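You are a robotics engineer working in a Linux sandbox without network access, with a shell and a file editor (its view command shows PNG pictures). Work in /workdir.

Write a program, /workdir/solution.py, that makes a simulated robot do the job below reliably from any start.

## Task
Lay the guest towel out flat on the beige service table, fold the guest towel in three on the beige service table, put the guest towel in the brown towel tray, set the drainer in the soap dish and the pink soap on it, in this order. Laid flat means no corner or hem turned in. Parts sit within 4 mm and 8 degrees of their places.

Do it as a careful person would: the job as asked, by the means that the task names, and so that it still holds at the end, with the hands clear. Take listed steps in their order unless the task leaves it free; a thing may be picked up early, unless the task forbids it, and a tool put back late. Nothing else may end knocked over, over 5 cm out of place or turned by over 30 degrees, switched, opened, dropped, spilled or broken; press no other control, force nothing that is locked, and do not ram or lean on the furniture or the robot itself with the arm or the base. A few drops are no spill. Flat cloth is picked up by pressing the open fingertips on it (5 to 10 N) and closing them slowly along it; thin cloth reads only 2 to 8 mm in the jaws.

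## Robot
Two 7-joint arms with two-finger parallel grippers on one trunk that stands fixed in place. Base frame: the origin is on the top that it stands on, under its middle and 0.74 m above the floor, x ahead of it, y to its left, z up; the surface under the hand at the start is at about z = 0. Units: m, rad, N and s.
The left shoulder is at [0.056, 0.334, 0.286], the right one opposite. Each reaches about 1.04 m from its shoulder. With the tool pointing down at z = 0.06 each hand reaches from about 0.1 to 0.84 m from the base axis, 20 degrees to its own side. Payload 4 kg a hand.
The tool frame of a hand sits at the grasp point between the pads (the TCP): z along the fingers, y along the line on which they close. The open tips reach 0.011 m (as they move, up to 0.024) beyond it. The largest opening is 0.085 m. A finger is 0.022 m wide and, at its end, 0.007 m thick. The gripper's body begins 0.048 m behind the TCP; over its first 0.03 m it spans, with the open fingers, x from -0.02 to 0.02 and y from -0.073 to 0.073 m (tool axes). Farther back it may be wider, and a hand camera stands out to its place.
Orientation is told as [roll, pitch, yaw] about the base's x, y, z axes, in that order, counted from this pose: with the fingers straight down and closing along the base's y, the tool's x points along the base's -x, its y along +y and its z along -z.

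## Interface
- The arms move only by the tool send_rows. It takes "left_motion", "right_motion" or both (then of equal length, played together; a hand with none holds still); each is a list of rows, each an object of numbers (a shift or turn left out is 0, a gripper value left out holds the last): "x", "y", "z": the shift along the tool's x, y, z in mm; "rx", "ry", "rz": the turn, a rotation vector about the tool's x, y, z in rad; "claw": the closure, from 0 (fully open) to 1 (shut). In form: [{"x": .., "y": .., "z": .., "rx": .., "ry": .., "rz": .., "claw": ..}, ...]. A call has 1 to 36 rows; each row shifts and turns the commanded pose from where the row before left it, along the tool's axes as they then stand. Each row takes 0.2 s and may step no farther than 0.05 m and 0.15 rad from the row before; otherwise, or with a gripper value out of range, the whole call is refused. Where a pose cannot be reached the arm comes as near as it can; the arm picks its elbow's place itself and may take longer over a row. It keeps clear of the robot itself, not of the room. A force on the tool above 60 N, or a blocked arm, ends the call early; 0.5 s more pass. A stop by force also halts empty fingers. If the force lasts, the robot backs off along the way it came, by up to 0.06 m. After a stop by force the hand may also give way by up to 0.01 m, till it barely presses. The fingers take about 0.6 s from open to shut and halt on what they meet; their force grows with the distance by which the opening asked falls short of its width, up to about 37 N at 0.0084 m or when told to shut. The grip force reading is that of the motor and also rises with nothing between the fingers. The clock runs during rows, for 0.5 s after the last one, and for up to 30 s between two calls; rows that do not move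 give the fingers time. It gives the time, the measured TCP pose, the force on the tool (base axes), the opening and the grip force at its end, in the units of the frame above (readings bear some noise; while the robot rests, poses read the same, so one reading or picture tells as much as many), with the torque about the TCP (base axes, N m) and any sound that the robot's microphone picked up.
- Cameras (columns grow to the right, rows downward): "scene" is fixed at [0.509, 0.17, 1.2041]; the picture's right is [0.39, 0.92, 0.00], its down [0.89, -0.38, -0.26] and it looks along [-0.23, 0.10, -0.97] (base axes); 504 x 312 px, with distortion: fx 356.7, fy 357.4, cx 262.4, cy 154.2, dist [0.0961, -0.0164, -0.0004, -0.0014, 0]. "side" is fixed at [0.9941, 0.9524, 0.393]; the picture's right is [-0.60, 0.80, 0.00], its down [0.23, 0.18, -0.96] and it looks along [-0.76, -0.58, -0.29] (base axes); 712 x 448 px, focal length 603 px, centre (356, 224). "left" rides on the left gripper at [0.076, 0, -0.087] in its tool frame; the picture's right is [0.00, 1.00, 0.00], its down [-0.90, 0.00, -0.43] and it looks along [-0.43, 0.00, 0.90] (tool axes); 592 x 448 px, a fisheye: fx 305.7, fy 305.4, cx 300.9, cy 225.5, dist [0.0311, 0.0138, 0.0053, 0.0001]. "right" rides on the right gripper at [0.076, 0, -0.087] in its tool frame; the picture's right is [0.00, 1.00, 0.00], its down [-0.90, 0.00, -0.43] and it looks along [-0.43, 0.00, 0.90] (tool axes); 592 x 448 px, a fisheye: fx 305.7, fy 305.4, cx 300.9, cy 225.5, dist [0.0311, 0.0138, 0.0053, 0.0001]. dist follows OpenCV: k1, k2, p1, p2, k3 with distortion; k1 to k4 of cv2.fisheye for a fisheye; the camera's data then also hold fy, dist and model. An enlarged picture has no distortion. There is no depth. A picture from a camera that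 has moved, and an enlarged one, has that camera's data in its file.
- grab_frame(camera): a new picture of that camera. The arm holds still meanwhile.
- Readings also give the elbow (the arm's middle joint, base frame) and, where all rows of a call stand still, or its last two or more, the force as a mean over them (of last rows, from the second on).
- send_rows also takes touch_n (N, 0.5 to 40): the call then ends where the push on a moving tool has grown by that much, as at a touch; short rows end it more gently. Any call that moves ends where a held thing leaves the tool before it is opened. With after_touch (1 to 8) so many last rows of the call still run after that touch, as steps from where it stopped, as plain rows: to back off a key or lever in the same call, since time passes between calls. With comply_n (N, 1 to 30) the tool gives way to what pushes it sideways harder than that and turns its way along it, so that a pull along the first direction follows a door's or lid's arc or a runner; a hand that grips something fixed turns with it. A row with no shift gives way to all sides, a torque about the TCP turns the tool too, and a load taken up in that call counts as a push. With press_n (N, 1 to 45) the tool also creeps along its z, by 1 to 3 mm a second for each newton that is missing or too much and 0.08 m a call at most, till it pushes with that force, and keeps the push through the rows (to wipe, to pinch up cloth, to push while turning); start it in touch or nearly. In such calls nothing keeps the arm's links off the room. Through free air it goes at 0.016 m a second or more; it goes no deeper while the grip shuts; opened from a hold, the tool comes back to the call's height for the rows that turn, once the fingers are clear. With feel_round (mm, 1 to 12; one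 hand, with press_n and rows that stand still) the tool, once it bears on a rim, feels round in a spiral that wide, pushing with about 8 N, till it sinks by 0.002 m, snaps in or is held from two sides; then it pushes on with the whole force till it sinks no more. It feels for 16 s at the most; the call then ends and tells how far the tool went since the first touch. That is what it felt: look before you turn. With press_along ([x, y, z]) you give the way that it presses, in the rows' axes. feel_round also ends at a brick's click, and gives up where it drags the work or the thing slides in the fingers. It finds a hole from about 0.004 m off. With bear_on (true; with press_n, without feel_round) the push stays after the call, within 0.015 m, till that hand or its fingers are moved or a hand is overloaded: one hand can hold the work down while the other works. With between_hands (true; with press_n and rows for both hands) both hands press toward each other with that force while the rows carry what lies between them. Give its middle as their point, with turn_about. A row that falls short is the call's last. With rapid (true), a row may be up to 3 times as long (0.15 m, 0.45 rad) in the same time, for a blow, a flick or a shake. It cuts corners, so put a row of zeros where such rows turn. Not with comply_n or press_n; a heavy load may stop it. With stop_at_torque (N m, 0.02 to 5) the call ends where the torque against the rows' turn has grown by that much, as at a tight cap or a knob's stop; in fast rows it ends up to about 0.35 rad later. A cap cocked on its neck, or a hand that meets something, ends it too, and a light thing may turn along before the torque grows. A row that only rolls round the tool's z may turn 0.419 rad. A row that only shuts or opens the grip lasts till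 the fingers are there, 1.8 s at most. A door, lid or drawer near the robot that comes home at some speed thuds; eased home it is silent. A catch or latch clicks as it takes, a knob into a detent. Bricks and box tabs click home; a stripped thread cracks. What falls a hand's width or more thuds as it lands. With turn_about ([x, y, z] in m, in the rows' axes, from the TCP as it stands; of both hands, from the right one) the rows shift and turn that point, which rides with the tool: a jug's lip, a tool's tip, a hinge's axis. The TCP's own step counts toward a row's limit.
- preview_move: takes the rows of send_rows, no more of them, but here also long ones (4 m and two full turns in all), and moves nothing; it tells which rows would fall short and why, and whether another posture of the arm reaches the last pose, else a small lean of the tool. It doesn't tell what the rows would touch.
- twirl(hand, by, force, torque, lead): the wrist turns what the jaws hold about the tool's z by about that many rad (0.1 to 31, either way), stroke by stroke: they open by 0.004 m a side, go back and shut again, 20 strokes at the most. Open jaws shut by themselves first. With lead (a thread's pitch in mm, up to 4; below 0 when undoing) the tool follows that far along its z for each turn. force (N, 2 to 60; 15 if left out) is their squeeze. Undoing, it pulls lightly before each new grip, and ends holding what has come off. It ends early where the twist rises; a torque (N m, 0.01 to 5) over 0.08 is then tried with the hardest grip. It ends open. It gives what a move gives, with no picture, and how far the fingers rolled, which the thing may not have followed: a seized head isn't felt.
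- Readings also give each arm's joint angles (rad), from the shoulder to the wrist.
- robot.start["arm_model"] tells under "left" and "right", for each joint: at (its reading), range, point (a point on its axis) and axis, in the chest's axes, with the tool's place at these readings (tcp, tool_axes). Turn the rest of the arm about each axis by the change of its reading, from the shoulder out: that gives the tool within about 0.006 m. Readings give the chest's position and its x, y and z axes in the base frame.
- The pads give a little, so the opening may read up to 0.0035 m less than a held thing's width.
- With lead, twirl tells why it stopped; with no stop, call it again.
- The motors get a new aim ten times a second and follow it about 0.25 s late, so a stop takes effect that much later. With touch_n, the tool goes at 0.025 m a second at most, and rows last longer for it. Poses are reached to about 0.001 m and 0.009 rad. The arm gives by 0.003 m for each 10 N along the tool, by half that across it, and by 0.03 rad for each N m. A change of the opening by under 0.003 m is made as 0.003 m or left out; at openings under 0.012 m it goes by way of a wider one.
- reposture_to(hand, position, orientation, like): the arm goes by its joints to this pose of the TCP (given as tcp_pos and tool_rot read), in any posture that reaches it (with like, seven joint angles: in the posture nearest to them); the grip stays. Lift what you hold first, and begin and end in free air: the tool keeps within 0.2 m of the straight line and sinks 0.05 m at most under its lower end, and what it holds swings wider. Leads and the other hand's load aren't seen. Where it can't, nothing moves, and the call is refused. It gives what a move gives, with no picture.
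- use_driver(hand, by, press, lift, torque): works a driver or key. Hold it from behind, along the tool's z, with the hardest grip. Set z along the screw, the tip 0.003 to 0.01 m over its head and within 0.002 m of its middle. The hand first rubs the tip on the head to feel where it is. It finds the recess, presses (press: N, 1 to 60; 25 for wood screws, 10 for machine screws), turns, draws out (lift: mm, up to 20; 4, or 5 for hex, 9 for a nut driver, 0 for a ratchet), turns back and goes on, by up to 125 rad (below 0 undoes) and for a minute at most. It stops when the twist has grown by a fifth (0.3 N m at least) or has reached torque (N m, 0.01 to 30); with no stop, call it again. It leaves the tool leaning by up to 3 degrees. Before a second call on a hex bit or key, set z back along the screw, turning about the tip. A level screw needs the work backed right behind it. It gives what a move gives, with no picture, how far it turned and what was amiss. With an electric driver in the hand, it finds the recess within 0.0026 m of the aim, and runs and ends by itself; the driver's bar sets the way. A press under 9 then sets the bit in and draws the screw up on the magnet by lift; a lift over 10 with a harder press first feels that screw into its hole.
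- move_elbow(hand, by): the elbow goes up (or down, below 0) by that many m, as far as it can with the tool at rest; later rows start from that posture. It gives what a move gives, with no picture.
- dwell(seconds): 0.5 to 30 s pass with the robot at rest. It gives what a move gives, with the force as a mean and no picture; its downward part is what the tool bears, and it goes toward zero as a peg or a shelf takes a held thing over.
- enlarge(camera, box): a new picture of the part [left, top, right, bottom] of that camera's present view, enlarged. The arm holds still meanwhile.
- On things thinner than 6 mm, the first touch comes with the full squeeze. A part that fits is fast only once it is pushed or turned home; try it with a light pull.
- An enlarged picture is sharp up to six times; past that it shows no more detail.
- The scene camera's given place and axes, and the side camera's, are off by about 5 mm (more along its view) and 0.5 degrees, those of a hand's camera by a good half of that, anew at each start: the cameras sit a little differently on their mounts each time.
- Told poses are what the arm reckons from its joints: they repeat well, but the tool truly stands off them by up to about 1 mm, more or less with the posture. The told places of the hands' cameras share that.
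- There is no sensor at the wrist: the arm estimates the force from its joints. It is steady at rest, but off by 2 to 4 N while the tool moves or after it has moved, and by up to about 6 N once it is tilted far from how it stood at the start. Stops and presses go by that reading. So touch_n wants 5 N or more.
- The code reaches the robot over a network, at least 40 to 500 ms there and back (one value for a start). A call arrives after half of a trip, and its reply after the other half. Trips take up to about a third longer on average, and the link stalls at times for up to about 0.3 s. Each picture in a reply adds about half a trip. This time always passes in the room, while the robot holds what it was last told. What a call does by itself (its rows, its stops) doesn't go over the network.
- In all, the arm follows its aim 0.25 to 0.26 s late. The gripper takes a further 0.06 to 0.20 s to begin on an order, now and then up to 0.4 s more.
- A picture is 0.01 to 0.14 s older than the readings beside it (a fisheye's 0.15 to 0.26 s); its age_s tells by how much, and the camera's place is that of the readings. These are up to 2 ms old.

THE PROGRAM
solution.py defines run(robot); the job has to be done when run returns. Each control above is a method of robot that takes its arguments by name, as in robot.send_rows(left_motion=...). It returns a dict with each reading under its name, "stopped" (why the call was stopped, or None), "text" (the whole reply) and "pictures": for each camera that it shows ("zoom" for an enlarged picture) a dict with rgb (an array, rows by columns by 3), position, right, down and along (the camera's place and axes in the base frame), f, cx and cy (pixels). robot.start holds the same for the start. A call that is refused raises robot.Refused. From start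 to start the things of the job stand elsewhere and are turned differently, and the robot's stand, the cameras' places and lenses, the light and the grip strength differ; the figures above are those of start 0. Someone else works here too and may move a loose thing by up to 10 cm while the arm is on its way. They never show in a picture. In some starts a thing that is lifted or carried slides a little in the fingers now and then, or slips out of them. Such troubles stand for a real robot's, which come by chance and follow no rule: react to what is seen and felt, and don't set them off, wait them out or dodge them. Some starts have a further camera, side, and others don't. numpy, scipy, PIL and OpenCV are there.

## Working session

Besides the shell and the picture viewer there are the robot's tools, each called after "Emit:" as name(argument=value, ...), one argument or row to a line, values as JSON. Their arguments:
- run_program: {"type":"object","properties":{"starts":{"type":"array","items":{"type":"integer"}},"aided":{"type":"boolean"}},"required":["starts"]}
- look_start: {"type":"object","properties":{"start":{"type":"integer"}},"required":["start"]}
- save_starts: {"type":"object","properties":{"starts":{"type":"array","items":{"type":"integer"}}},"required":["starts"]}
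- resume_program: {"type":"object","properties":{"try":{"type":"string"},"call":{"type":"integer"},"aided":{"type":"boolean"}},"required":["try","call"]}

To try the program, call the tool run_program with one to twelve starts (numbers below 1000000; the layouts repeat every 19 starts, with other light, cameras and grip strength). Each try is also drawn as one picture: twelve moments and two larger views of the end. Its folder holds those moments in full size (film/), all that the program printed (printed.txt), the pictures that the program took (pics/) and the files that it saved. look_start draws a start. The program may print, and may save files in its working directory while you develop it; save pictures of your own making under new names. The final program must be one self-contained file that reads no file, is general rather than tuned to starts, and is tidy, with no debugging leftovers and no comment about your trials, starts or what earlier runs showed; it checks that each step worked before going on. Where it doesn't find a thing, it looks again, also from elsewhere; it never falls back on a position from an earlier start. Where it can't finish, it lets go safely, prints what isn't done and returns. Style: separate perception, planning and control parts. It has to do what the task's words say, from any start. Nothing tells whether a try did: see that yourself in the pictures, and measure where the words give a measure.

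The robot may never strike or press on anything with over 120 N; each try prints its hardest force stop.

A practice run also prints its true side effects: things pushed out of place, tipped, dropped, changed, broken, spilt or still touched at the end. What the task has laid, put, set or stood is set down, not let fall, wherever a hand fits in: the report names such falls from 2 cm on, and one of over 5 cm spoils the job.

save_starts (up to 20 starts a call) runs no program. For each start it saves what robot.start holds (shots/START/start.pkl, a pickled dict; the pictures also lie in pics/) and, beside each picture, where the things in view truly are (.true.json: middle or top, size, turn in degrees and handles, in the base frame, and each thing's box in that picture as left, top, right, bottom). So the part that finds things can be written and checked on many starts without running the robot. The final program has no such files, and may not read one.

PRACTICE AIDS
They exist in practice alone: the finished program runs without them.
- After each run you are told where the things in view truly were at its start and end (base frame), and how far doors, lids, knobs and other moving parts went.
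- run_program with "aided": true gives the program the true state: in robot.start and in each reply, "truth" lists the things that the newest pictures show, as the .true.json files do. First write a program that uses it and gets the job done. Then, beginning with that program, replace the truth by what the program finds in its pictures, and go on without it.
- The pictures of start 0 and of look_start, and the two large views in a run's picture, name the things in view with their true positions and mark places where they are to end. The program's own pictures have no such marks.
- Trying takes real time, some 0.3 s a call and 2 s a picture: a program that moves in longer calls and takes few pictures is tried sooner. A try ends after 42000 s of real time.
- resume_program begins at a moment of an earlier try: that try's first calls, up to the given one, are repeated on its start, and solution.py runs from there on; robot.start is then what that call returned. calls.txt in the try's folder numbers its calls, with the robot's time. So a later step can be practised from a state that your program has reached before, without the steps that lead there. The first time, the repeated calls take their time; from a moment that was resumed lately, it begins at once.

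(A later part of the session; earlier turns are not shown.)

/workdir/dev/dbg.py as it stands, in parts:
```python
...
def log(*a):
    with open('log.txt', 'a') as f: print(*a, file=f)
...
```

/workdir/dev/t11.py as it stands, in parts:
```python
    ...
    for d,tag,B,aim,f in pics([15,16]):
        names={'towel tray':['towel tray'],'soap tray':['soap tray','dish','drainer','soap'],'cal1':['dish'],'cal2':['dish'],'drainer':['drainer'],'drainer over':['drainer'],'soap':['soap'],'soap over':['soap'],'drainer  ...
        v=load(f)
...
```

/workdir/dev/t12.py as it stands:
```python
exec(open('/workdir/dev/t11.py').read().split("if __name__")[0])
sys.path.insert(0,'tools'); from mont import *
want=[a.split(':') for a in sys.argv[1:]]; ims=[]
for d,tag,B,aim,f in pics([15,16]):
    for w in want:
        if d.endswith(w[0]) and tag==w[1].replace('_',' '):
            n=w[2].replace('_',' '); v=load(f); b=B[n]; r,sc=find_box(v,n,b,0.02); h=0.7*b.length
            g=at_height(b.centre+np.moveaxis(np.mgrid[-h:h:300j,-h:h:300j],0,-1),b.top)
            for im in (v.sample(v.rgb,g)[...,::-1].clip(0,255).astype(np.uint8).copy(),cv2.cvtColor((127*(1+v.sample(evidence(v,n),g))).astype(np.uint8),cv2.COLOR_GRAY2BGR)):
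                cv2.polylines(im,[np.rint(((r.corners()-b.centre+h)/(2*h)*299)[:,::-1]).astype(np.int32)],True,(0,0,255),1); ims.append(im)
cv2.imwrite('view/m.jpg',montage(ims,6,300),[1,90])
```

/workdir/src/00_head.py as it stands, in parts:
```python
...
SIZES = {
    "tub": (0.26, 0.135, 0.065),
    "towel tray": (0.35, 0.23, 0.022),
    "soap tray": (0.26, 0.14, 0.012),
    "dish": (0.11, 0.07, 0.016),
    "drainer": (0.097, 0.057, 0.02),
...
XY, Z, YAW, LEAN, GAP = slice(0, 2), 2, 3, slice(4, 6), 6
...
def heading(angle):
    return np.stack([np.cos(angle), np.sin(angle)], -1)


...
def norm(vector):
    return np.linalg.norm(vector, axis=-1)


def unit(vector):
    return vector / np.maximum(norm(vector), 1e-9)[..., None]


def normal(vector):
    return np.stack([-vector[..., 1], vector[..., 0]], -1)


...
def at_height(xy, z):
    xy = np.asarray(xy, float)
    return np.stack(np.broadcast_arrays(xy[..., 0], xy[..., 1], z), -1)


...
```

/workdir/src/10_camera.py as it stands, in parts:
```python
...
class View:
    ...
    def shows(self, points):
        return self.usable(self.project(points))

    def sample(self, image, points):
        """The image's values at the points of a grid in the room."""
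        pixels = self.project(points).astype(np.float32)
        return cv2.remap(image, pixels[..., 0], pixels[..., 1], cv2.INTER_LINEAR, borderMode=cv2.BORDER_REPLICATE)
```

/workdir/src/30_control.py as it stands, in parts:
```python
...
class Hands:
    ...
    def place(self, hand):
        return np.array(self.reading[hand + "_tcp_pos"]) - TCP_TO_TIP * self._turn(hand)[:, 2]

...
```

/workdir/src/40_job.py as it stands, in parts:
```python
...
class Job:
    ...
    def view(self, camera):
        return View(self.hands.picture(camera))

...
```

View /workdir/view/m.jpg

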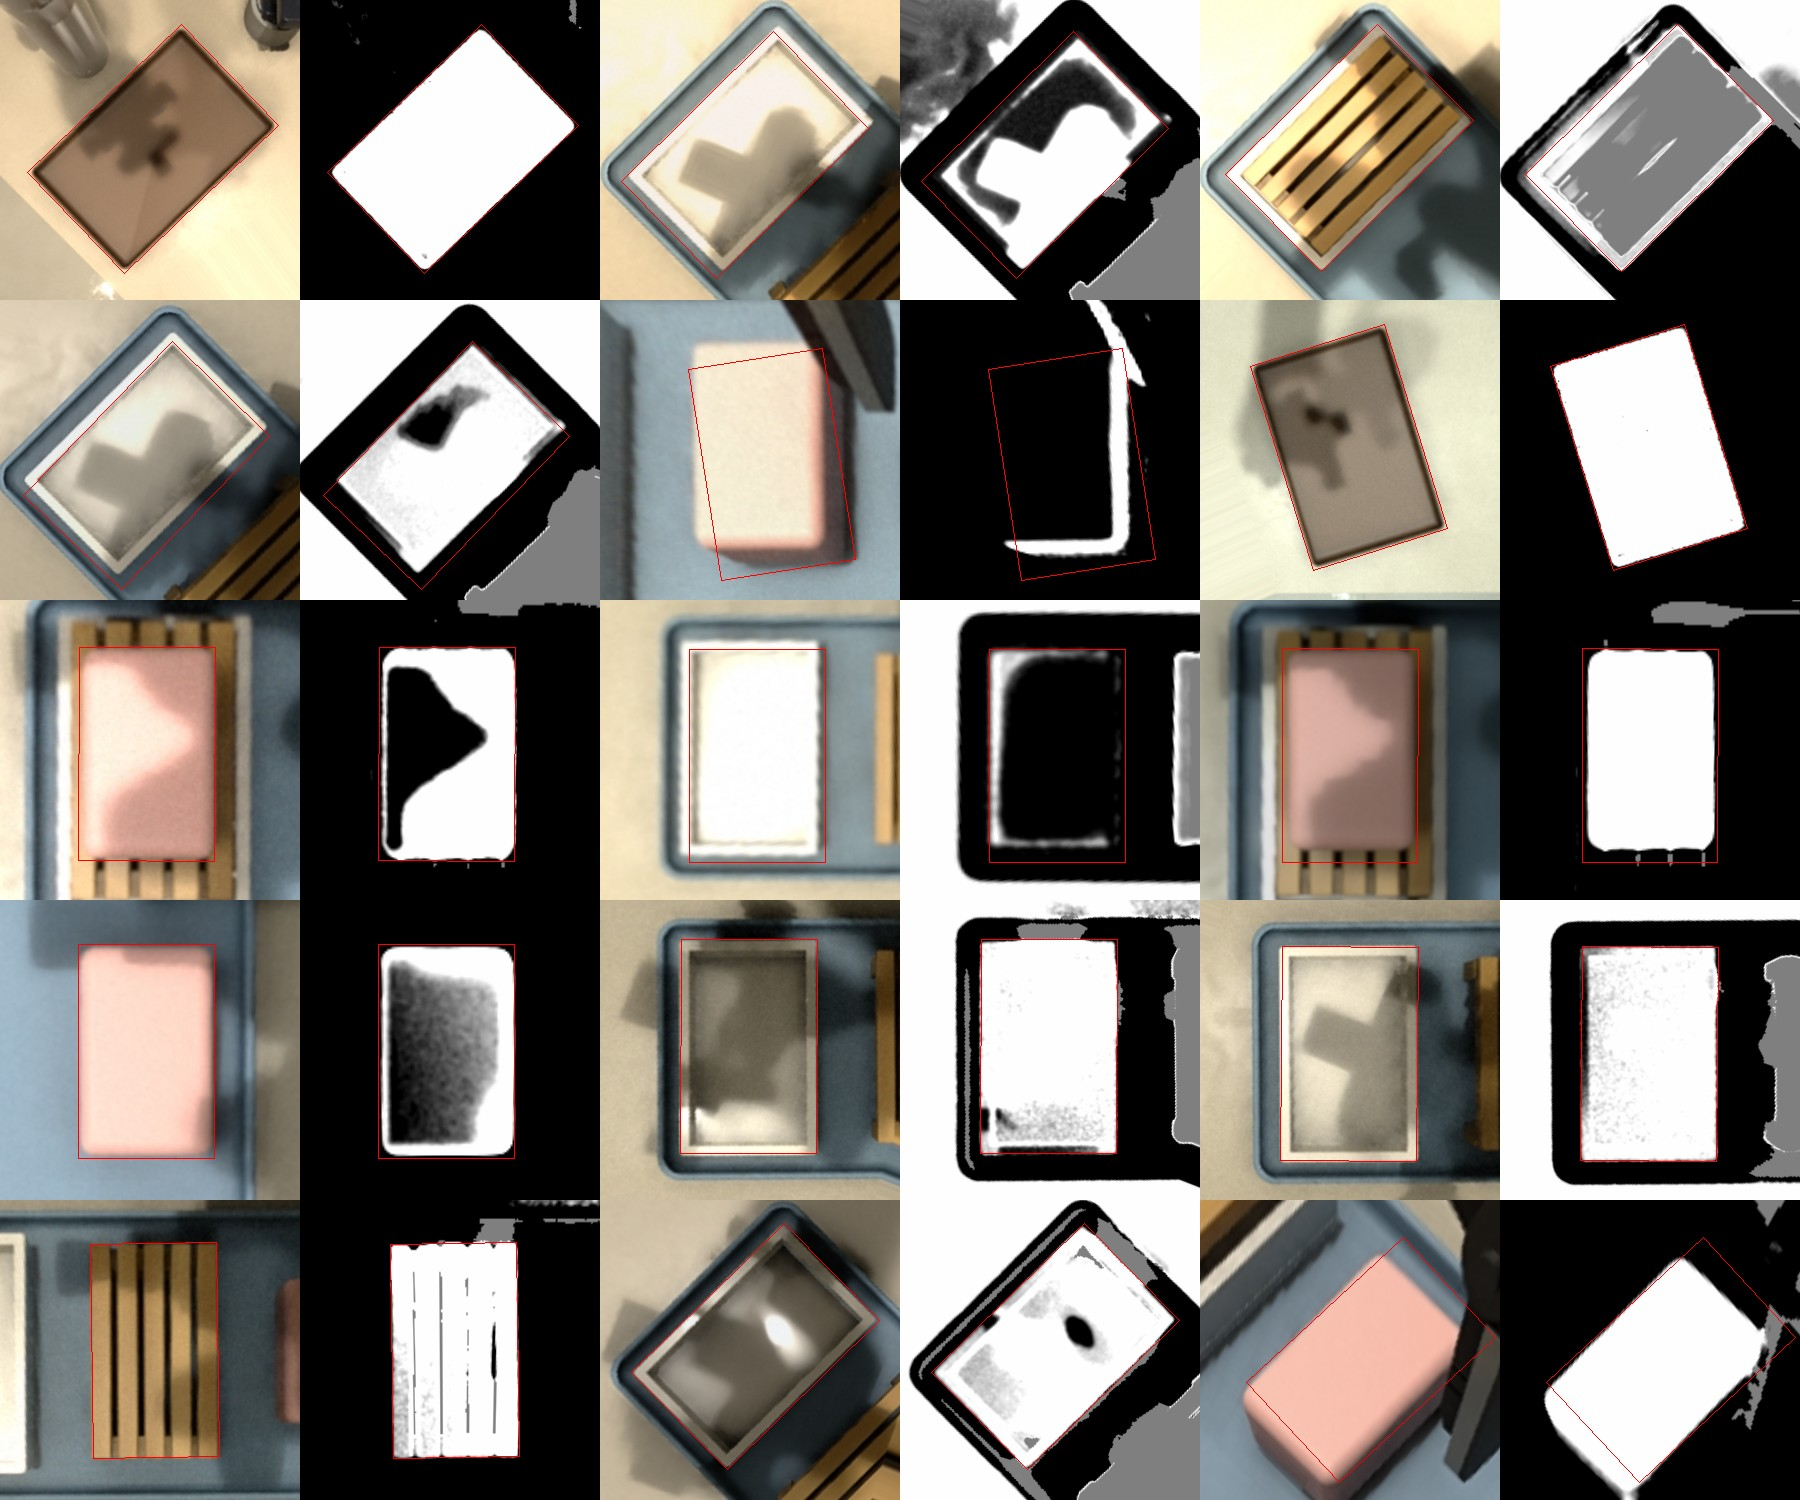

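```bash
cd /workdir && cat > src/11_things.py <<'EOF'


# ======================================================================================
# Perception: the rigid things
# ======================================================================================

# Hue and least strength of each colour, in the plane of log red and log blue over green,
# counted from the colour of the table top.
COLOURS = {"wood": (-1.08, 0.14), "pink": (0.25, 0.08), "brown": (-0.15, 0.04), "blue": (2.3, 0.09)}
ROUNDING = {"soap": 0.004}


def ramp(value, low, high):
    return np.clip((value - low) / (high - low), 0, 1)


def chroma(logs):
    return logs[..., [0, 2]] - logs[..., [1]]


def evidence(logs, name):
    """For each pixel, from 1 where it looks like the thing to -1 where like its ground; 0 can't tell."""
    red = logs[..., 0]
    tint = chroma(logs) - np.median(chroma(logs)[red >= np.median(red)], 0)
    glare = ramp(red, red.max() - 0.2, red.max() - 0.1)

    def like(colour):
        hue, least = COLOURS[colour]
        return ramp(tint @ heading(hue) - 0.8 * np.abs(tint @ normal(heading(hue))), least / 2, 1.5 * least)

    blue, wood = like("blue") * (1 - glare), like("wood")
    chance = {"towel tray": like("brown"), "soap tray": blue, "dish": (1 - blue) * (1 - 0.6 * wood), "drainer": wood,
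              "soap": np.maximum(like("pink"), 0.75 * glare * (1 - wood))}[name]
    return ((2 * chance - 1) * (logs.max(-1) > np.median(red) - 1.6)).astype(np.float32)


def rough_place(view, signs, shape, reach):
    """The best match of a box's border within reach of where the shape stands, and its score."""
    cell, band = shape.width / 24, shape.width / 8
    half = math.ceil(norm(shape.corners(band)[0] - shape.centre) / cell)
    patch = cell * np.moveaxis(np.mgrid[-half:half + 1, -half:half + 1], 0, -1)
    count = half + math.ceil(reach / cell)
    cells = at_height(shape.centre + cell * np.moveaxis(np.mgrid[-count:count + 1, -count:count + 1], 0, -1), shape.top)
    plan = view.sample(signs, cells) * view.shows(cells)
    matches = []
    for angle in np.arange(0, math.pi, math.pi / 45):
        distance = replace(shape, centre=np.zeros(2), angle=angle).distance(patch)
        inner, outer = (distance < 0) & (distance > -band), (distance > 0) & (distance < band)
        scores = cv2.matchTemplate(plan, (inner / inner.sum() - outer / outer.sum()).astype(np.float32), cv2.TM_CCORR)
        row, column = np.unravel_index(scores.argmax(), scores.shape)
        matches.append((replace(shape, centre=cells[row + half, column + half, XY], angle=angle), scores.max() / 2))
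    return max(matches, key=lambda match: match[1])


def border_steps(view, image, box, name, blur):
    """How much each of the image's channels falls across the box's silhouette, all along it."""
    corners, offsets, rounding = box.corners(), np.linspace(-2.2, 2.2, 10), ROUNDING.get(name, 0.0)
    sides = np.roll(corners, -1, 0) - corners
    outward = -normal(unit(sides))
    facing = ((view.place[XY] - corners) * outward).sum(-1) > 0
    z = box.top - np.where(facing, SIZES[name][2] - rounding, rounding)
    along = corners + np.linspace(0.1, 0.9, 25)[:, None, None] * sides
    points = at_height(along + blur * offsets[:, None, None, None] * outward, z).reshape(len(offsets), -1, 3)
    weights = -offsets * np.exp(-offsets ** 2 / 2)
    steps = np.tensordot(2 * weights / np.abs(weights).sum(), np.atleast_3d(view.sample(image, points)), 1)
    return steps * view.shows(points).all(0)[:, None]


def best_nearby(box, rate, step):
    """The box, shifted and turned a little so that it rates best."""
    def nudged(steps):
        return replace(box, centre=box.centre + step * steps[:2], angle=box.angle + 2 * step * steps[2] / box.length)

    options = {"initial_simplex": np.vstack([np.zeros(3), np.eye(3)]), "xatol": 0.02}
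    return nudged(optimize.minimize(lambda steps: -rate(nudged(steps)), np.zeros(3), method="Nelder-Mead", options=options).x)


def find_box(view, name, shape, reach):
    """The thing's box within reach of where the shape stands, and from 0 to 1 how well it matches."""
    logs = np.log(cv2.GaussianBlur(view.rgb, (0, 0), 0.8) + 6)
    signs, colours = evidence(logs, name), np.ascontiguousarray(chroma(logs))
    box, _ = rough_place(view, signs, shape, reach)
    wide, fine = box.width / 14, max(FINE, 1.5 * norm(view.place - at_height(box.centre, box.top)) / view.focal[0])

    def match(box):
        return border_steps(view, signs, box, name, wide).mean() / 2

    box = best_nearby(box, match, wide)
    box = best_nearby(box, lambda box: np.tanh(norm(border_steps(view, colours, box, name, fine)) / SAT).mean(), fine)
    return box, match(box)
FINE, SAT = 0.0015, 0.5
EOF
sed -i 's/evidence(v,n)/evidence(np.log(cv2.GaussianBlur(v.rgb,(0,0),0.8)+6),n)/' dev/t12.py; sed -i "s/,'drainer lifted':\['drainer'\],'soap lifted':\['soap'\]//" dev/t11.py; python3 dev/t11.py
```

```text
BAD 015_start0/pics/035_left.png drainer carried dish [-9.482  0.741] 0.4
BAD 015_start1/pics/035_left.png drainer carried dish [-6.126  1.281] 0.35
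BAD 015_start5/pics/035_left.png drainer carried dish [  -0.13  -188.589] 0.11
BAD 015_start5/pics/044_left.png drainer done dish [   0.058 -209.138] 0.45
BAD 015_start8/pics/035_left.png drainer carried dish [-10.811   1.594] 0.37
BAD 015_start9/pics/034_left.png drainer carried dish [-1.162  0.478] 0.4
BAD 016_start19/pics/042_left.png drainer done dish [-1.054  4.514] 0.34
BAD 016_start19/pics/049_left.png soap over soap [0.318 3.319] 0.36
BAD 016_start19/pics/064_left.png soap done dish [-4.396  4.262] 0.19
BAD 016_start23/pics/034_left.png drainer carried dish [-3.471 -0.212] 0.38
BAD 016_start23/pics/056_left.png soap carried drainer [-0.724  2.074] 0.37
BAD 016_start25/pics/035_left.png drainer carried dish [-12.061   1.833] 0.41
BAD 016_start30/pics/035_left.png drainer carried dish [-7.777  1.806] 0.28
BAD 016_start33/pics/057_left.png soap carried drainer [0.923 0.46 ] 0.37
BAD 016_start35/pics/035_left.png drainer carried dish [-4.083  1.301] 0.39
BAD 016_start9/pics/034_left.png drainer carried dish [-5.763  0.558] 0.39
BAD 016_start9/pics/049_left.png soap over soap [-0.101 -0.419] 0.33
towel tray      towel tray  med [-0.  -2.2  0. ] p90 [7.2 6.7 0.8] max [8.1 7.2 1.1] score [0.87 0.93 0.94] 0.2
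soap tray       soap tray   med [-1.1 -0.4 -0. ] p90 [2.8 3.5 0.5] max [4.5 6.7 0.6] score [0.55 0.68 0.74] 0.2
soap tray       dish        med [-0.8  0.2 -0. ] p90 [4.1 4.8 0.5] max [5.5 5.2 0.6] score [0.43 0.72 0.89] 0.2
soap tray       drainer     med [-0.5 -1.3 -0.1] p90 [2.8 3.1 0.3] max [4.  3.5 0.4] score [0.72 0.77 0.83] 0.2
soap tray       soap        med [-0.8 -0.9 -0.3] p90 [3.2 3.8 0.9] max [4.8 3.8 1.3] score [0.8  0.86 0.91] 0.1
cal1            dish        med [ 0.2 -1.2 -0. ] p90 [2.2 3.7 0.3] max [5.2 4.3 0.4] score [0.64 0.74 0.82] 0.1
cal2            dish        med [-0.1  0.1  0. ] p90 [0.8 1.3 0.3] max [0.9 1.4 0.6] score [0.81 0.91 0.97] 0.1
drainer         drainer     med [-0.3  0.4  0.3] p90 [1.6 1.6 0.5] max [1.7 2.  0.7] score [0.76 0.77 0.88] 0.2
drainer over    drainer     med [ 0.3  0.6 -0.1] p90 [1.8 1.4 0.3] max [7.2 2.8 0.5] score [0.67 0.78 0.88] 0.2
drainer carried dish        med [-9.4  1.3 -0. ] p90 [11.3  2.   1.3] max [ 12.1 188.6  80.3] score [0.11 0.33 0.4 ] 0.2
drainer done    dish        med [-1.1  0.6  0.4] p90 [2.6 4.6 0.8] max [  5.  209.1  89.4] score [0.34 0.42 0.58] 0.2
drainer done    drainer     med [-0.1  0.4  0. ] p90 [1.1 2.1 0.5] max [2.  2.3 0.7] score [0.72 0.76 0.84] 0.1
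soap            soap        med [-0.4  0.7 -0.1] p90 [1.2 1.4 0.3] max [1.2 1.4 0.7] score [0.81 0.84 0.91] 0.2
soap over       soap        med [ 0.2  0.6 -0.2] p90 [2.2 2.4 0.7] max [3.8 4.9 4.2] score [0.33 0.42 0.9 ] 0.2
soap carried    drainer     med [0.4 1.1 0.1] p90 [1.6 2.4 0.3] max [10.1  2.8  0.4] score [0.37 0.39 0.55] 0.2
soap done       dish        med [-1.5  0.6  0.3] p90 [3.8 1.7 0.6] max [5.7 4.3 0.7] score [0.19 0.5  0.62] 0.2
soap done       drainer     med [-0.5  1.  -0. ] p90 [0.9 2.3 0.4] max [1.5 2.5 0.5] score [0.54 0.56 0.6 ] 0.2
soap done       soap        med [ 0.1  0.8 -0.2] p90 [1.4 1.6 0.7] max [2.1 1.9 0.8] score [0.73 0.75 0.81] 0.2
[[-1.4 -1.7  1.6  0.3 -1.  -1.6  4.3  0.9 -1.2  1.5  2.2 -0.6  2.3  0.2 -1.8 -1.   1.1 -1.4]
 [-1.   1.2 -0.8  0.9  1.5 -2.6  0.9 -2.6 -2.9 -1.7 -2.  -3.6 -0.6  1.5  0.2 -1.5 -2.2 -2.6]]
```

```bash
cd /workdir && ls && wc -l src/*.py dev/*.py && cat build.sh && cat src/00_head.py src/10_camera.py
```

```text
__pycache__
build.sh
dev
pics
runs
shots
solution.py
src
start0
tools
view
   156 src/00_head.py
    64 src/10_camera.py
    91 src/11_things.py
   119 src/12_towel.py
   190 src/20_kinematics.py
   179 src/22_table.py
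   243 src/24_planner.py
   142 src/30_control.py
   150 src/40_job.py
    98 dev/base.py
    96 dev/base2.py
   101 dev/dbg.py
    15 dev/e1.py
    16 dev/e2.py
     6 dev/e3.py
    11 dev/e4.py
     7 dev/e5.py
    28 dev/e6.py
    20 dev/e7.py
    21 dev/e8.py
    34 dev/kin.py
    42 dev/off.py
     5 dev/r1.py
    43 dev/r2.py
    37 dev/r3.py
    45 dev/r4.py
    19 dev/t1.py
    21 dev/t10.py
    23 dev/t11.py
    11 dev/t12.py
    32 dev/t2.py
    29 dev/t3.py
    17 dev/t4.py
    19 dev/t5.py
    16 dev/t6.py
     8 dev/t7.py
    10 dev/t8.py
    14 dev/t9.py
  2178 total
#!/bin/bash
cd /workdir; cat src/*.py "$@" > solution.py; python3 -m py_compile solution.py && wc -l solution.py
"""Lay out, fold and stow the guest towel, then stack the drainer and the soap in the dish.

Parts: geometry, perception (pictures to places), planning (places to hand paths),
control (hand paths to robot calls) and the job, which runs and checks the steps.
Units are m, rad and N, in the base frame.
"""
import contextlib
import itertools
import math
from dataclasses import dataclass, replace

import cv2
import numpy as np
from scipy import ndimage, optimize
from scipy.spatial import ConvexHull, cKDTree
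from scipy.spatial.transform import Rotation

HANDS = ("left", "right")
BASES = {"left": np.array([0.06, 0.33]), "right": np.array([0.06, -0.33])}
OPEN = 0.085

# Length, width and height of the things.
TOWEL_LENGTH, TOWEL_WIDTH = 0.45, 0.27
SIZES = {
    "tub": (0.26, 0.135, 0.065),
    "towel tray": (0.35, 0.23, 0.022),
    "soap tray": (0.26, 0.14, 0.012),
    "dish": (0.11, 0.07, 0.016),
    "drainer": (0.097, 0.057, 0.02),
    "soap": (0.066, 0.042, 0.022),
}
TRAY_FLOOR = 0.004


class Setback(Exception):
    """A step did not go as planned; the job looks again and tries anew."""


# ======================================================================================
# Geometry
# ======================================================================================

# A hand's pose is a vector: the place of its shut fingertips, yaw, lean and the gap between the
# pads. The lean is the level direction in which the fingers point, scaled by their tilt.
XY, Z, YAW, LEAN, GAP = slice(0, 2), 2, 3, slice(4, 6), 6
FINGERS_DOWN = np.diag([-1.0, 1.0, -1.0])
TCP_TO_TIP = 0.0245


def heading(angle):
    return np.stack([np.cos(angle), np.sin(angle)], -1)


def bearing(vector):
    return np.arctan2(vector[..., 1], vector[..., 0])


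def norm(vector):
    return np.linalg.norm(vector, axis=-1)


def unit(vector):
    return vector / np.maximum(norm(vector), 1e-9)[..., None]


def normal(vector):
    return np.stack([-vector[..., 1], vector[..., 0]], -1)


def turned(vector, angle):
    angle = np.asarray(angle)[..., None]
    return np.cos(angle) * vector + np.sin(angle) * normal(vector)


def cross(a, b):
    return a[..., 0] * b[..., 1] - a[..., 1] * b[..., 0]


def nearest_turn(angle, reference, period=math.pi):
    """The angle, shifted by whole periods to lie nearest to the reference."""
    return angle + period * np.round((reference - angle) / period)


def at_height(xy, z):
    xy = np.asarray(xy, float)
    return np.stack(np.broadcast_arrays(xy[..., 0], xy[..., 1], z), -1)


def turn_matrices(rotation_vectors):
    flat = Rotation.from_rotvec(np.reshape(rotation_vectors, (-1, 3))).as_matrix()
    return flat.reshape(np.shape(rotation_vectors)[:-1] + (3, 3))


def pose(xy, z, yaw, gap, lean=(0.0, 0.0)):
    xy, lean = np.asarray(xy, float), np.asarray(lean, float)
    parts = xy[..., 0], xy[..., 1], z, yaw, lean[..., 0], lean[..., 1], gap
    return np.stack(np.broadcast_arrays(*parts), -1).astype(float)


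def altered(poses, shift=(0.0, 0.0), rise=0.0, turn=0.0, z=None, gap=None):
    """A copy of the poses, shifted and turned, or with another height or gap."""
    return pose(poses[..., XY] + shift, poses[..., Z] + rise if z is None else z,
                poses[..., YAW] + turn, poses[..., GAP] if gap is None else gap, poses[..., LEAN])


def tool_axes(poses):
    """The tool's x, y and z axes, as columns."""
    lean = turn_matrices(at_height(-normal(poses[..., LEAN]), 0.0))
    return lean @ turn_matrices(poses[..., YAW, None] * [0, 0, 1]) @ FINGERS_DOWN


def tip_rise(gap):
    """How far the fingertips draw back as they swing open on their links."""
    return 0.0569 - np.sqrt(0.05715 ** 2 - (gap / 2 - 0.0053) ** 2)


@dataclass(frozen=True)
class Box:
    """An upright box; its length lies along the angle."""
    centre: np.ndarray
    angle: float
    length: float
    width: float
    top: float = 0.0

    def world(self, local):
        along = heading(self.angle)
        return self.centre + np.asarray(local) @ np.array([along, normal(along)])

    def local(self, xy):
        along = heading(self.angle)
        return (np.asarray(xy)[..., :2] - self.centre) @ np.array([along, normal(along)]).T

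    def corners(self, margin=0.0):
        half = np.array([self.length, self.width]) / 2 + margin
        return self.world(half * [(1, 1), (-1, 1), (-1, -1), (1, -1)])

    def distance(self, xy):
        """Level distance from the outline, below zero inside."""
        out = np.abs(self.local(xy)) - (self.length / 2, self.width / 2)
        return norm(np.maximum(out, 0)) + np.minimum(out.max(-1), 0)


def rim_walls(box, thickness=0.004):
    """The four walls of an open box."""
    corners = box.corners(-thickness / 2)
    return [Box((a + b) / 2, bearing(b - a), norm(b - a), thickness, box.top)
            for a, b in zip(corners, np.roll(corners, -1, 0))]


def ring(corners, step=0.02):
    """Points all along the sides of a polygon."""
    corners = np.asarray(corners, float)
    sides = zip(corners, np.roll(corners, -1, 0))
    return np.vstack([np.linspace(a, b, max(1, math.ceil(norm(b - a) / step)), endpoint=False)
                      for a, b in sides])


# ======================================================================================
# Perception: cameras
# ======================================================================================

def clear_of_fingers(x, y):
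    """Whether a hand camera's picture point, in focal lengths, is clear of the open fingers."""
    finger = (np.abs(x) > 0.30) & (y > 0.10 + 0.7 * np.maximum(np.abs(x) - 0.47, 0))
    return ~finger & (y < 0.5)


class View:
    """A picture with the geometry of its camera."""

    def __init__(self, picture):
        self.rgb = np.asarray(picture["rgb"])[..., :3].astype(np.float32)
        self.place = np.array(picture["position"], float)
        left, _, right = np.linalg.svd(np.array([picture[k] for k in ("right", "down", "along")], float))
        self.axes = left @ right
        self.focal = np.array([picture["f"], picture.get("fy") or picture["f"]], float)
        self.centre = np.array([picture["cx"], picture["cy"]], float)
        self.size = np.array(self.rgb.shape[1::-1])
        self.fisheye = picture.get("model") == "fisheye"
        self.bend = np.zeros(5) if picture.get("dist") is None else np.array(picture["dist"], float)

    def _distort(self, flat):
        square = np.minimum((flat ** 2).sum(-1, keepdims=True), 3.0)
        if self.fisheye:
            return flat * np.polyval([*self.bend[3::-1], 1], square)
        k1, k2, p1, p2, k3 = self.bend
        skew = np.array([p2, p1])
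        return flat * (np.polyval([k3, k2, k1, 1], square) + 2 * (flat @ skew)[..., None]) + square * skew

    def project(self, points):
        local = (np.asarray(points) - self.place) @ self.axes.T
        if self.fisheye:
            flat = unit(local[..., :2]) * np.arctan2(norm(local[..., :2]), local[..., 2])[..., None]
        else:
            flat = local[..., :2] / np.maximum(local[..., 2:], 1e-6)
        return self._distort(flat) * self.focal + self.centre

    def on_plane(self, pixels, z):
        """Where the pixels' rays meet the level plane at that height."""
        flat = seen = (np.asarray(pixels, float) - self.centre) / self.focal
        for _ in range(12):
            flat = flat + 0.8 * (seen - self._distort(flat))
        if self.fisheye:
            flat = unit(flat) * np.tan(np.minimum(norm(flat), 1.5))[..., None]
        rays = at_height(flat, 1.0) @ self.axes
        return self.place[XY] + rays[..., XY] * ((z - self.place[Z]) / np.minimum(rays[..., Z], -0.05))[..., None]

    def usable(self, pixels, border=3):
        inside = ((pixels >= border) & (pixels <= self.size - 1 - border)).all(-1)
        flat = (pixels - self.centre) / self.focal
        return inside & clear_of_fingers(flat[..., 0], flat[..., 1]) if self.fisheye else inside

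    def shows(self, points):
        return self.usable(self.project(points))

    def sample(self, image, points):
        """The image's values at the points of a grid in the room."""
        pixels = self.project(points).astype(np.float32)
        return cv2.remap(image, pixels[..., 0], pixels[..., 1], cv2.INTER_LINEAR, borderMode=cv2.BORDER_REPLICATE)
```

```bash
cd /workdir && cat src/11_things.py src/12_towel.py
```

```text
# ======================================================================================
# Perception: the rigid things
# ======================================================================================

# Hue and least strength of each colour, in the plane of log red and log blue over green,
# counted from the colour of the table top.
COLOURS = {"wood": (-1.08, 0.14), "pink": (0.25, 0.08), "brown": (-0.15, 0.04), "blue": (2.3, 0.09)}
ROUNDING = {"soap": 0.004}


def ramp(value, low, high):
    return np.clip((value - low) / (high - low), 0, 1)


def chroma(logs):
    return logs[..., [0, 2]] - logs[..., [1]]


def evidence(logs, name):
    """For each pixel, from 1 where it looks like the thing to -1 where like its ground; 0 can't tell."""
    red = logs[..., 0]
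    tint = chroma(logs) - np.median(chroma(logs)[red >= np.median(red)], 0)
    glare = ramp(red, red.max() - 0.2, red.max() - 0.1)

    def like(colour):
        hue, least = COLOURS[colour]
        return ramp(tint @ heading(hue) - 0.8 * np.abs(tint @ normal(heading(hue))), least / 2, 1.5 * least)

    blue, wood = like("blue") * (1 - glare), like("wood")
    chance = {"towel tray": like("brown"), "soap tray": blue, "dish": (1 - blue) * (1 - 0.6 * wood), "drainer": wood,
              "soap": np.maximum(like("pink"), 0.75 * glare * (1 - wood))}[name]
    return ((2 * chance - 1) * (logs.max(-1) > np.median(red) - 1.6)).astype(np.float32)


def rough_place(view, signs, shape, reach):
    """The best match of a box's border within reach of where the shape stands, and its score."""
    cell, band = shape.width / 24, shape.width / 8
    half = math.ceil(norm(shape.corners(band)[0] - shape.centre) / cell)
    patch = cell * np.moveaxis(np.mgrid[-half:half + 1, -half:half + 1], 0, -1)
    count = half + math.ceil(reach / cell)
    cells = at_height(shape.centre + cell * np.moveaxis(np.mgrid[-count:count + 1, -count:count + 1], 0, -1), shape.top)
    plan = view.sample(signs, cells) * view.shows(cells)
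    matches = []
    for angle in np.arange(0, math.pi, math.pi / 45):
        distance = replace(shape, centre=np.zeros(2), angle=angle).distance(patch)
        inner, outer = (distance < 0) & (distance > -band), (distance > 0) & (distance < band)
        scores = cv2.matchTemplate(plan, (inner / inner.sum() - outer / outer.sum()).astype(np.float32), cv2.TM_CCORR)
        row, column = np.unravel_index(scores.argmax(), scores.shape)
        matches.append((replace(shape, centre=cells[row + half, column + half, XY], angle=angle), scores.max() / 2))
    return max(matches, key=lambda match: match[1])


def border_steps(view, image, box, name, blur):
    """How much each of the image's channels falls across the box's silhouette, all along it."""
    corners, offsets, rounding = box.corners(), np.linspace(-2.2, 2.2, 10), ROUNDING.get(name, 0.0)
    sides = np.roll(corners, -1, 0) - corners
    outward = -normal(unit(sides))
    facing = ((view.place[XY] - corners) * outward).sum(-1) > 0
    z = box.top - np.where(facing, SIZES[name][2] - rounding, rounding)
    along = corners + np.linspace(0.1, 0.9, 25)[:, None, None] * sides
    points = at_height(along + blur * offsets[:, None, None, None] * outward, z).reshape(len(offsets), -1, 3)
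    weights = -offsets * np.exp(-offsets ** 2 / 2)
    steps = np.tensordot(2 * weights / np.abs(weights).sum(), np.atleast_3d(view.sample(image, points)), 1)
    return steps * view.shows(points).all(0)[:, None]


def best_nearby(box, rate, step):
    """The box, shifted and turned a little so that it rates best."""
    def nudged(steps):
        return replace(box, centre=box.centre + step * steps[:2], angle=box.angle + 2 * step * steps[2] / box.length)

    options = {"initial_simplex": np.vstack([np.zeros(3), np.eye(3)]), "xatol": 0.02}
    return nudged(optimize.minimize(lambda steps: -rate(nudged(steps)), np.zeros(3), method="Nelder-Mead", options=options).x)


def find_box(view, name, shape, reach):
    """The thing's box within reach of where the shape stands, and from 0 to 1 how well it matches."""
    logs = np.log(cv2.GaussianBlur(view.rgb, (0, 0), 0.8) + 6)
    signs, colours = evidence(logs, name), np.ascontiguousarray(chroma(logs))
    box, _ = rough_place(view, signs, shape, reach)
    wide, fine = box.width / 14, max(FINE, 1.5 * norm(view.place - at_height(box.centre, box.top)) / view.focal[0])

    def match(box):
        return border_steps(view, signs, box, name, wide).mean() / 2

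    box = best_nearby(box, match, wide)
    box = best_nearby(box, lambda box: np.tanh(norm(border_steps(view, colours, box, name, fine)) / SAT).mean(), fine)
    return box, match(box)
FINE, SAT = 0.0015, 0.5


# ======================================================================================
# Perception: the towel
# ======================================================================================

CLOTH_THICKNESS = 0.005


def square(size):
    return np.ones((size, size), np.uint8)


def cloth_mask(rgb, zoom):
    """The teal pixels, whatever their brightness, out to where the colour has half faded."""
    red, green, blue = cv2.split(cv2.resize(cv2.GaussianBlur(rgb, (0, 0), 0.7), None, fx=zoom, fy=zoom))
    tint = green - red
    teal = ((blue - green < 0.5 * tint) & (tint > 0.11 * (green + red + 12))).astype(np.uint8)
    teal = cv2.morphologyEx(teal, cv2.MORPH_OPEN, square(5))
    strong = 2 * tint > cv2.dilate(tint, square(13)) + cv2.erode(tint, square(13))
    return cv2.erode(teal, square(5)) | (cv2.dilate(teal, square(7)) & strong)


@dataclass(frozen=True)
class Tip:
    """A pointed place of an outline, with the directions of the two edges that leave it."""
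    index: int
    place: np.ndarray
    ahead: np.ndarray
    behind: np.ndarray
    bluntness: float
    waviness: float

    @property
    def angle(self):
        return math.acos(np.clip(self.ahead @ self.behind, -1, 1))

    @property
    def inward(self):
        return unit(self.ahead + self.behind)

    @property
    def crispness(self):
        """From 0 to 1: how much it looks like a corner that lies flat and alone."""
        flaws = [(self.angle - math.pi / 2) / 0.22, max(self.bluntness - 0.004, 0) / 0.002,
                 max(self.waviness - 0.0008, 0) / 0.0006]
        return math.exp(-np.square(flaws).sum() / 2)


class Outline:
    """The towel's silhouette on the table: a point every millimetre, anticlockwise."""

    def __init__(self, points, seen):
        self.points, self.seen = points, seen
        self.whole = seen.all()
        self.polygon = points.astype(np.float32)
        self.area = cv2.contourArea(self.polygon)
        self.centre = points.mean(0)
        centre, sides, degrees = cv2.minAreaRect(self.polygon)
        self.box = Box(np.array(centre), math.radians(degrees + 90 * (sides[1] > sides[0])), max(sides), min(sides))

    @classmethod
    def find(cls, view, z=CLOTH_THICKNESS):
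        """The outline of the largest patch of cloth in a view, or None."""
        zoom = 2
        patches = cv2.findContours(cloth_mask(view.rgb, zoom), cv2.RETR_EXTERNAL, cv2.CHAIN_APPROX_NONE)[0]
        patch = max(patches, key=cv2.contourArea, default=None)
        if patch is None or cv2.contourArea(patch) < 1000:
            return None
        pixels = ndimage.gaussian_filter1d((patch[:, 0] + 0.5) / zoom - 0.5, 2.5, axis=0, mode="wrap")
        points = view.on_plane(pixels, z)
        if cross(points, np.roll(points, -1, 0)).sum() < 0:
            points = points[::-1]
        points = np.vstack([points, points[:1]])
        run = np.r_[0, np.cumsum(norm(np.diff(points, axis=0)))]
        points = np.stack([np.interp(np.arange(0, run[-1], 0.001), run, axis) for axis in points.T], -1)
        return cls(points, view.shows(at_height(points, z))) if len(points) > 200 else None

    def depth(self, xy):
        """How far a point lies inside the outline."""
        return cv2.pointPolygonTest(self.polygon, (float(xy[0]), float(xy[1])), True)

    def stretch(self, first, last):
        """The points from one index on to another."""
        return self.points[(first + np.arange((last - first) % len(self.points) + 1)) % len(self.points)]

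    def tips(self):
        back, on = self.points - np.roll(self.points, 22, 0), np.roll(self.points, -22, 0) - self.points
        turn = np.arctan2(cross(back, on), (back * on).sum(-1))
        tips = []
        for i in np.flatnonzero((turn > 0.6) & (turn == ndimage.maximum_filter1d(turn, 41, mode="wrap"))):
            edges = self.stretch(i + 8, i + 42), self.stretch(i - 42, i - 8)[::-1]
            (a, ahead), (b, behind) = lines = [fit_line(edge) for edge in edges]
            place = meeting(a, ahead, b, behind)
            bluntness = norm(self.points - place).min()
            waviness = max(np.abs(cross(way, edge - point)).max() for edge, (point, way) in zip(edges, lines))
            tips.append(Tip(i, place if bluntness < 0.006 else self.points[i], ahead, behind, bluntness, waviness))
        return tips

    def shift_to(self, later, near, reach=0.07):
        """The shift that lays the part near a place on a later outline, or None if none does."""
        part = self.points[::4][norm(self.points[::4] - near) < reach]
        if len(part) < 5 or later is None or not later.seen.any():
            return None
        shifts = (np.indices((31, 31)).reshape(2, -1).T - 15) * 0.0015
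        gaps = cKDTree(later.points[later.seen]).query(part + shifts[:, None], distance_upper_bound=0.02)[0]
        costs = np.minimum(gaps, 0.008).mean(1) + 0.03 * norm(shifts)
        return shifts[costs.argmin()] if costs.min() < 0.005 else None


def fit_line(points):
    """A point on the best straight line, and its direction from the first point to the last."""
    middle = points.mean(0)
    direction = np.linalg.svd(points - middle, full_matrices=False)[2][0]
    return middle, direction * math.copysign(1, direction @ (points[-1] - points[0]))


def meeting(a, a_direction, b, b_direction):
    return a + a_direction * cross(b - a, b_direction) / (cross(a_direction, b_direction) or 1e-9)
```

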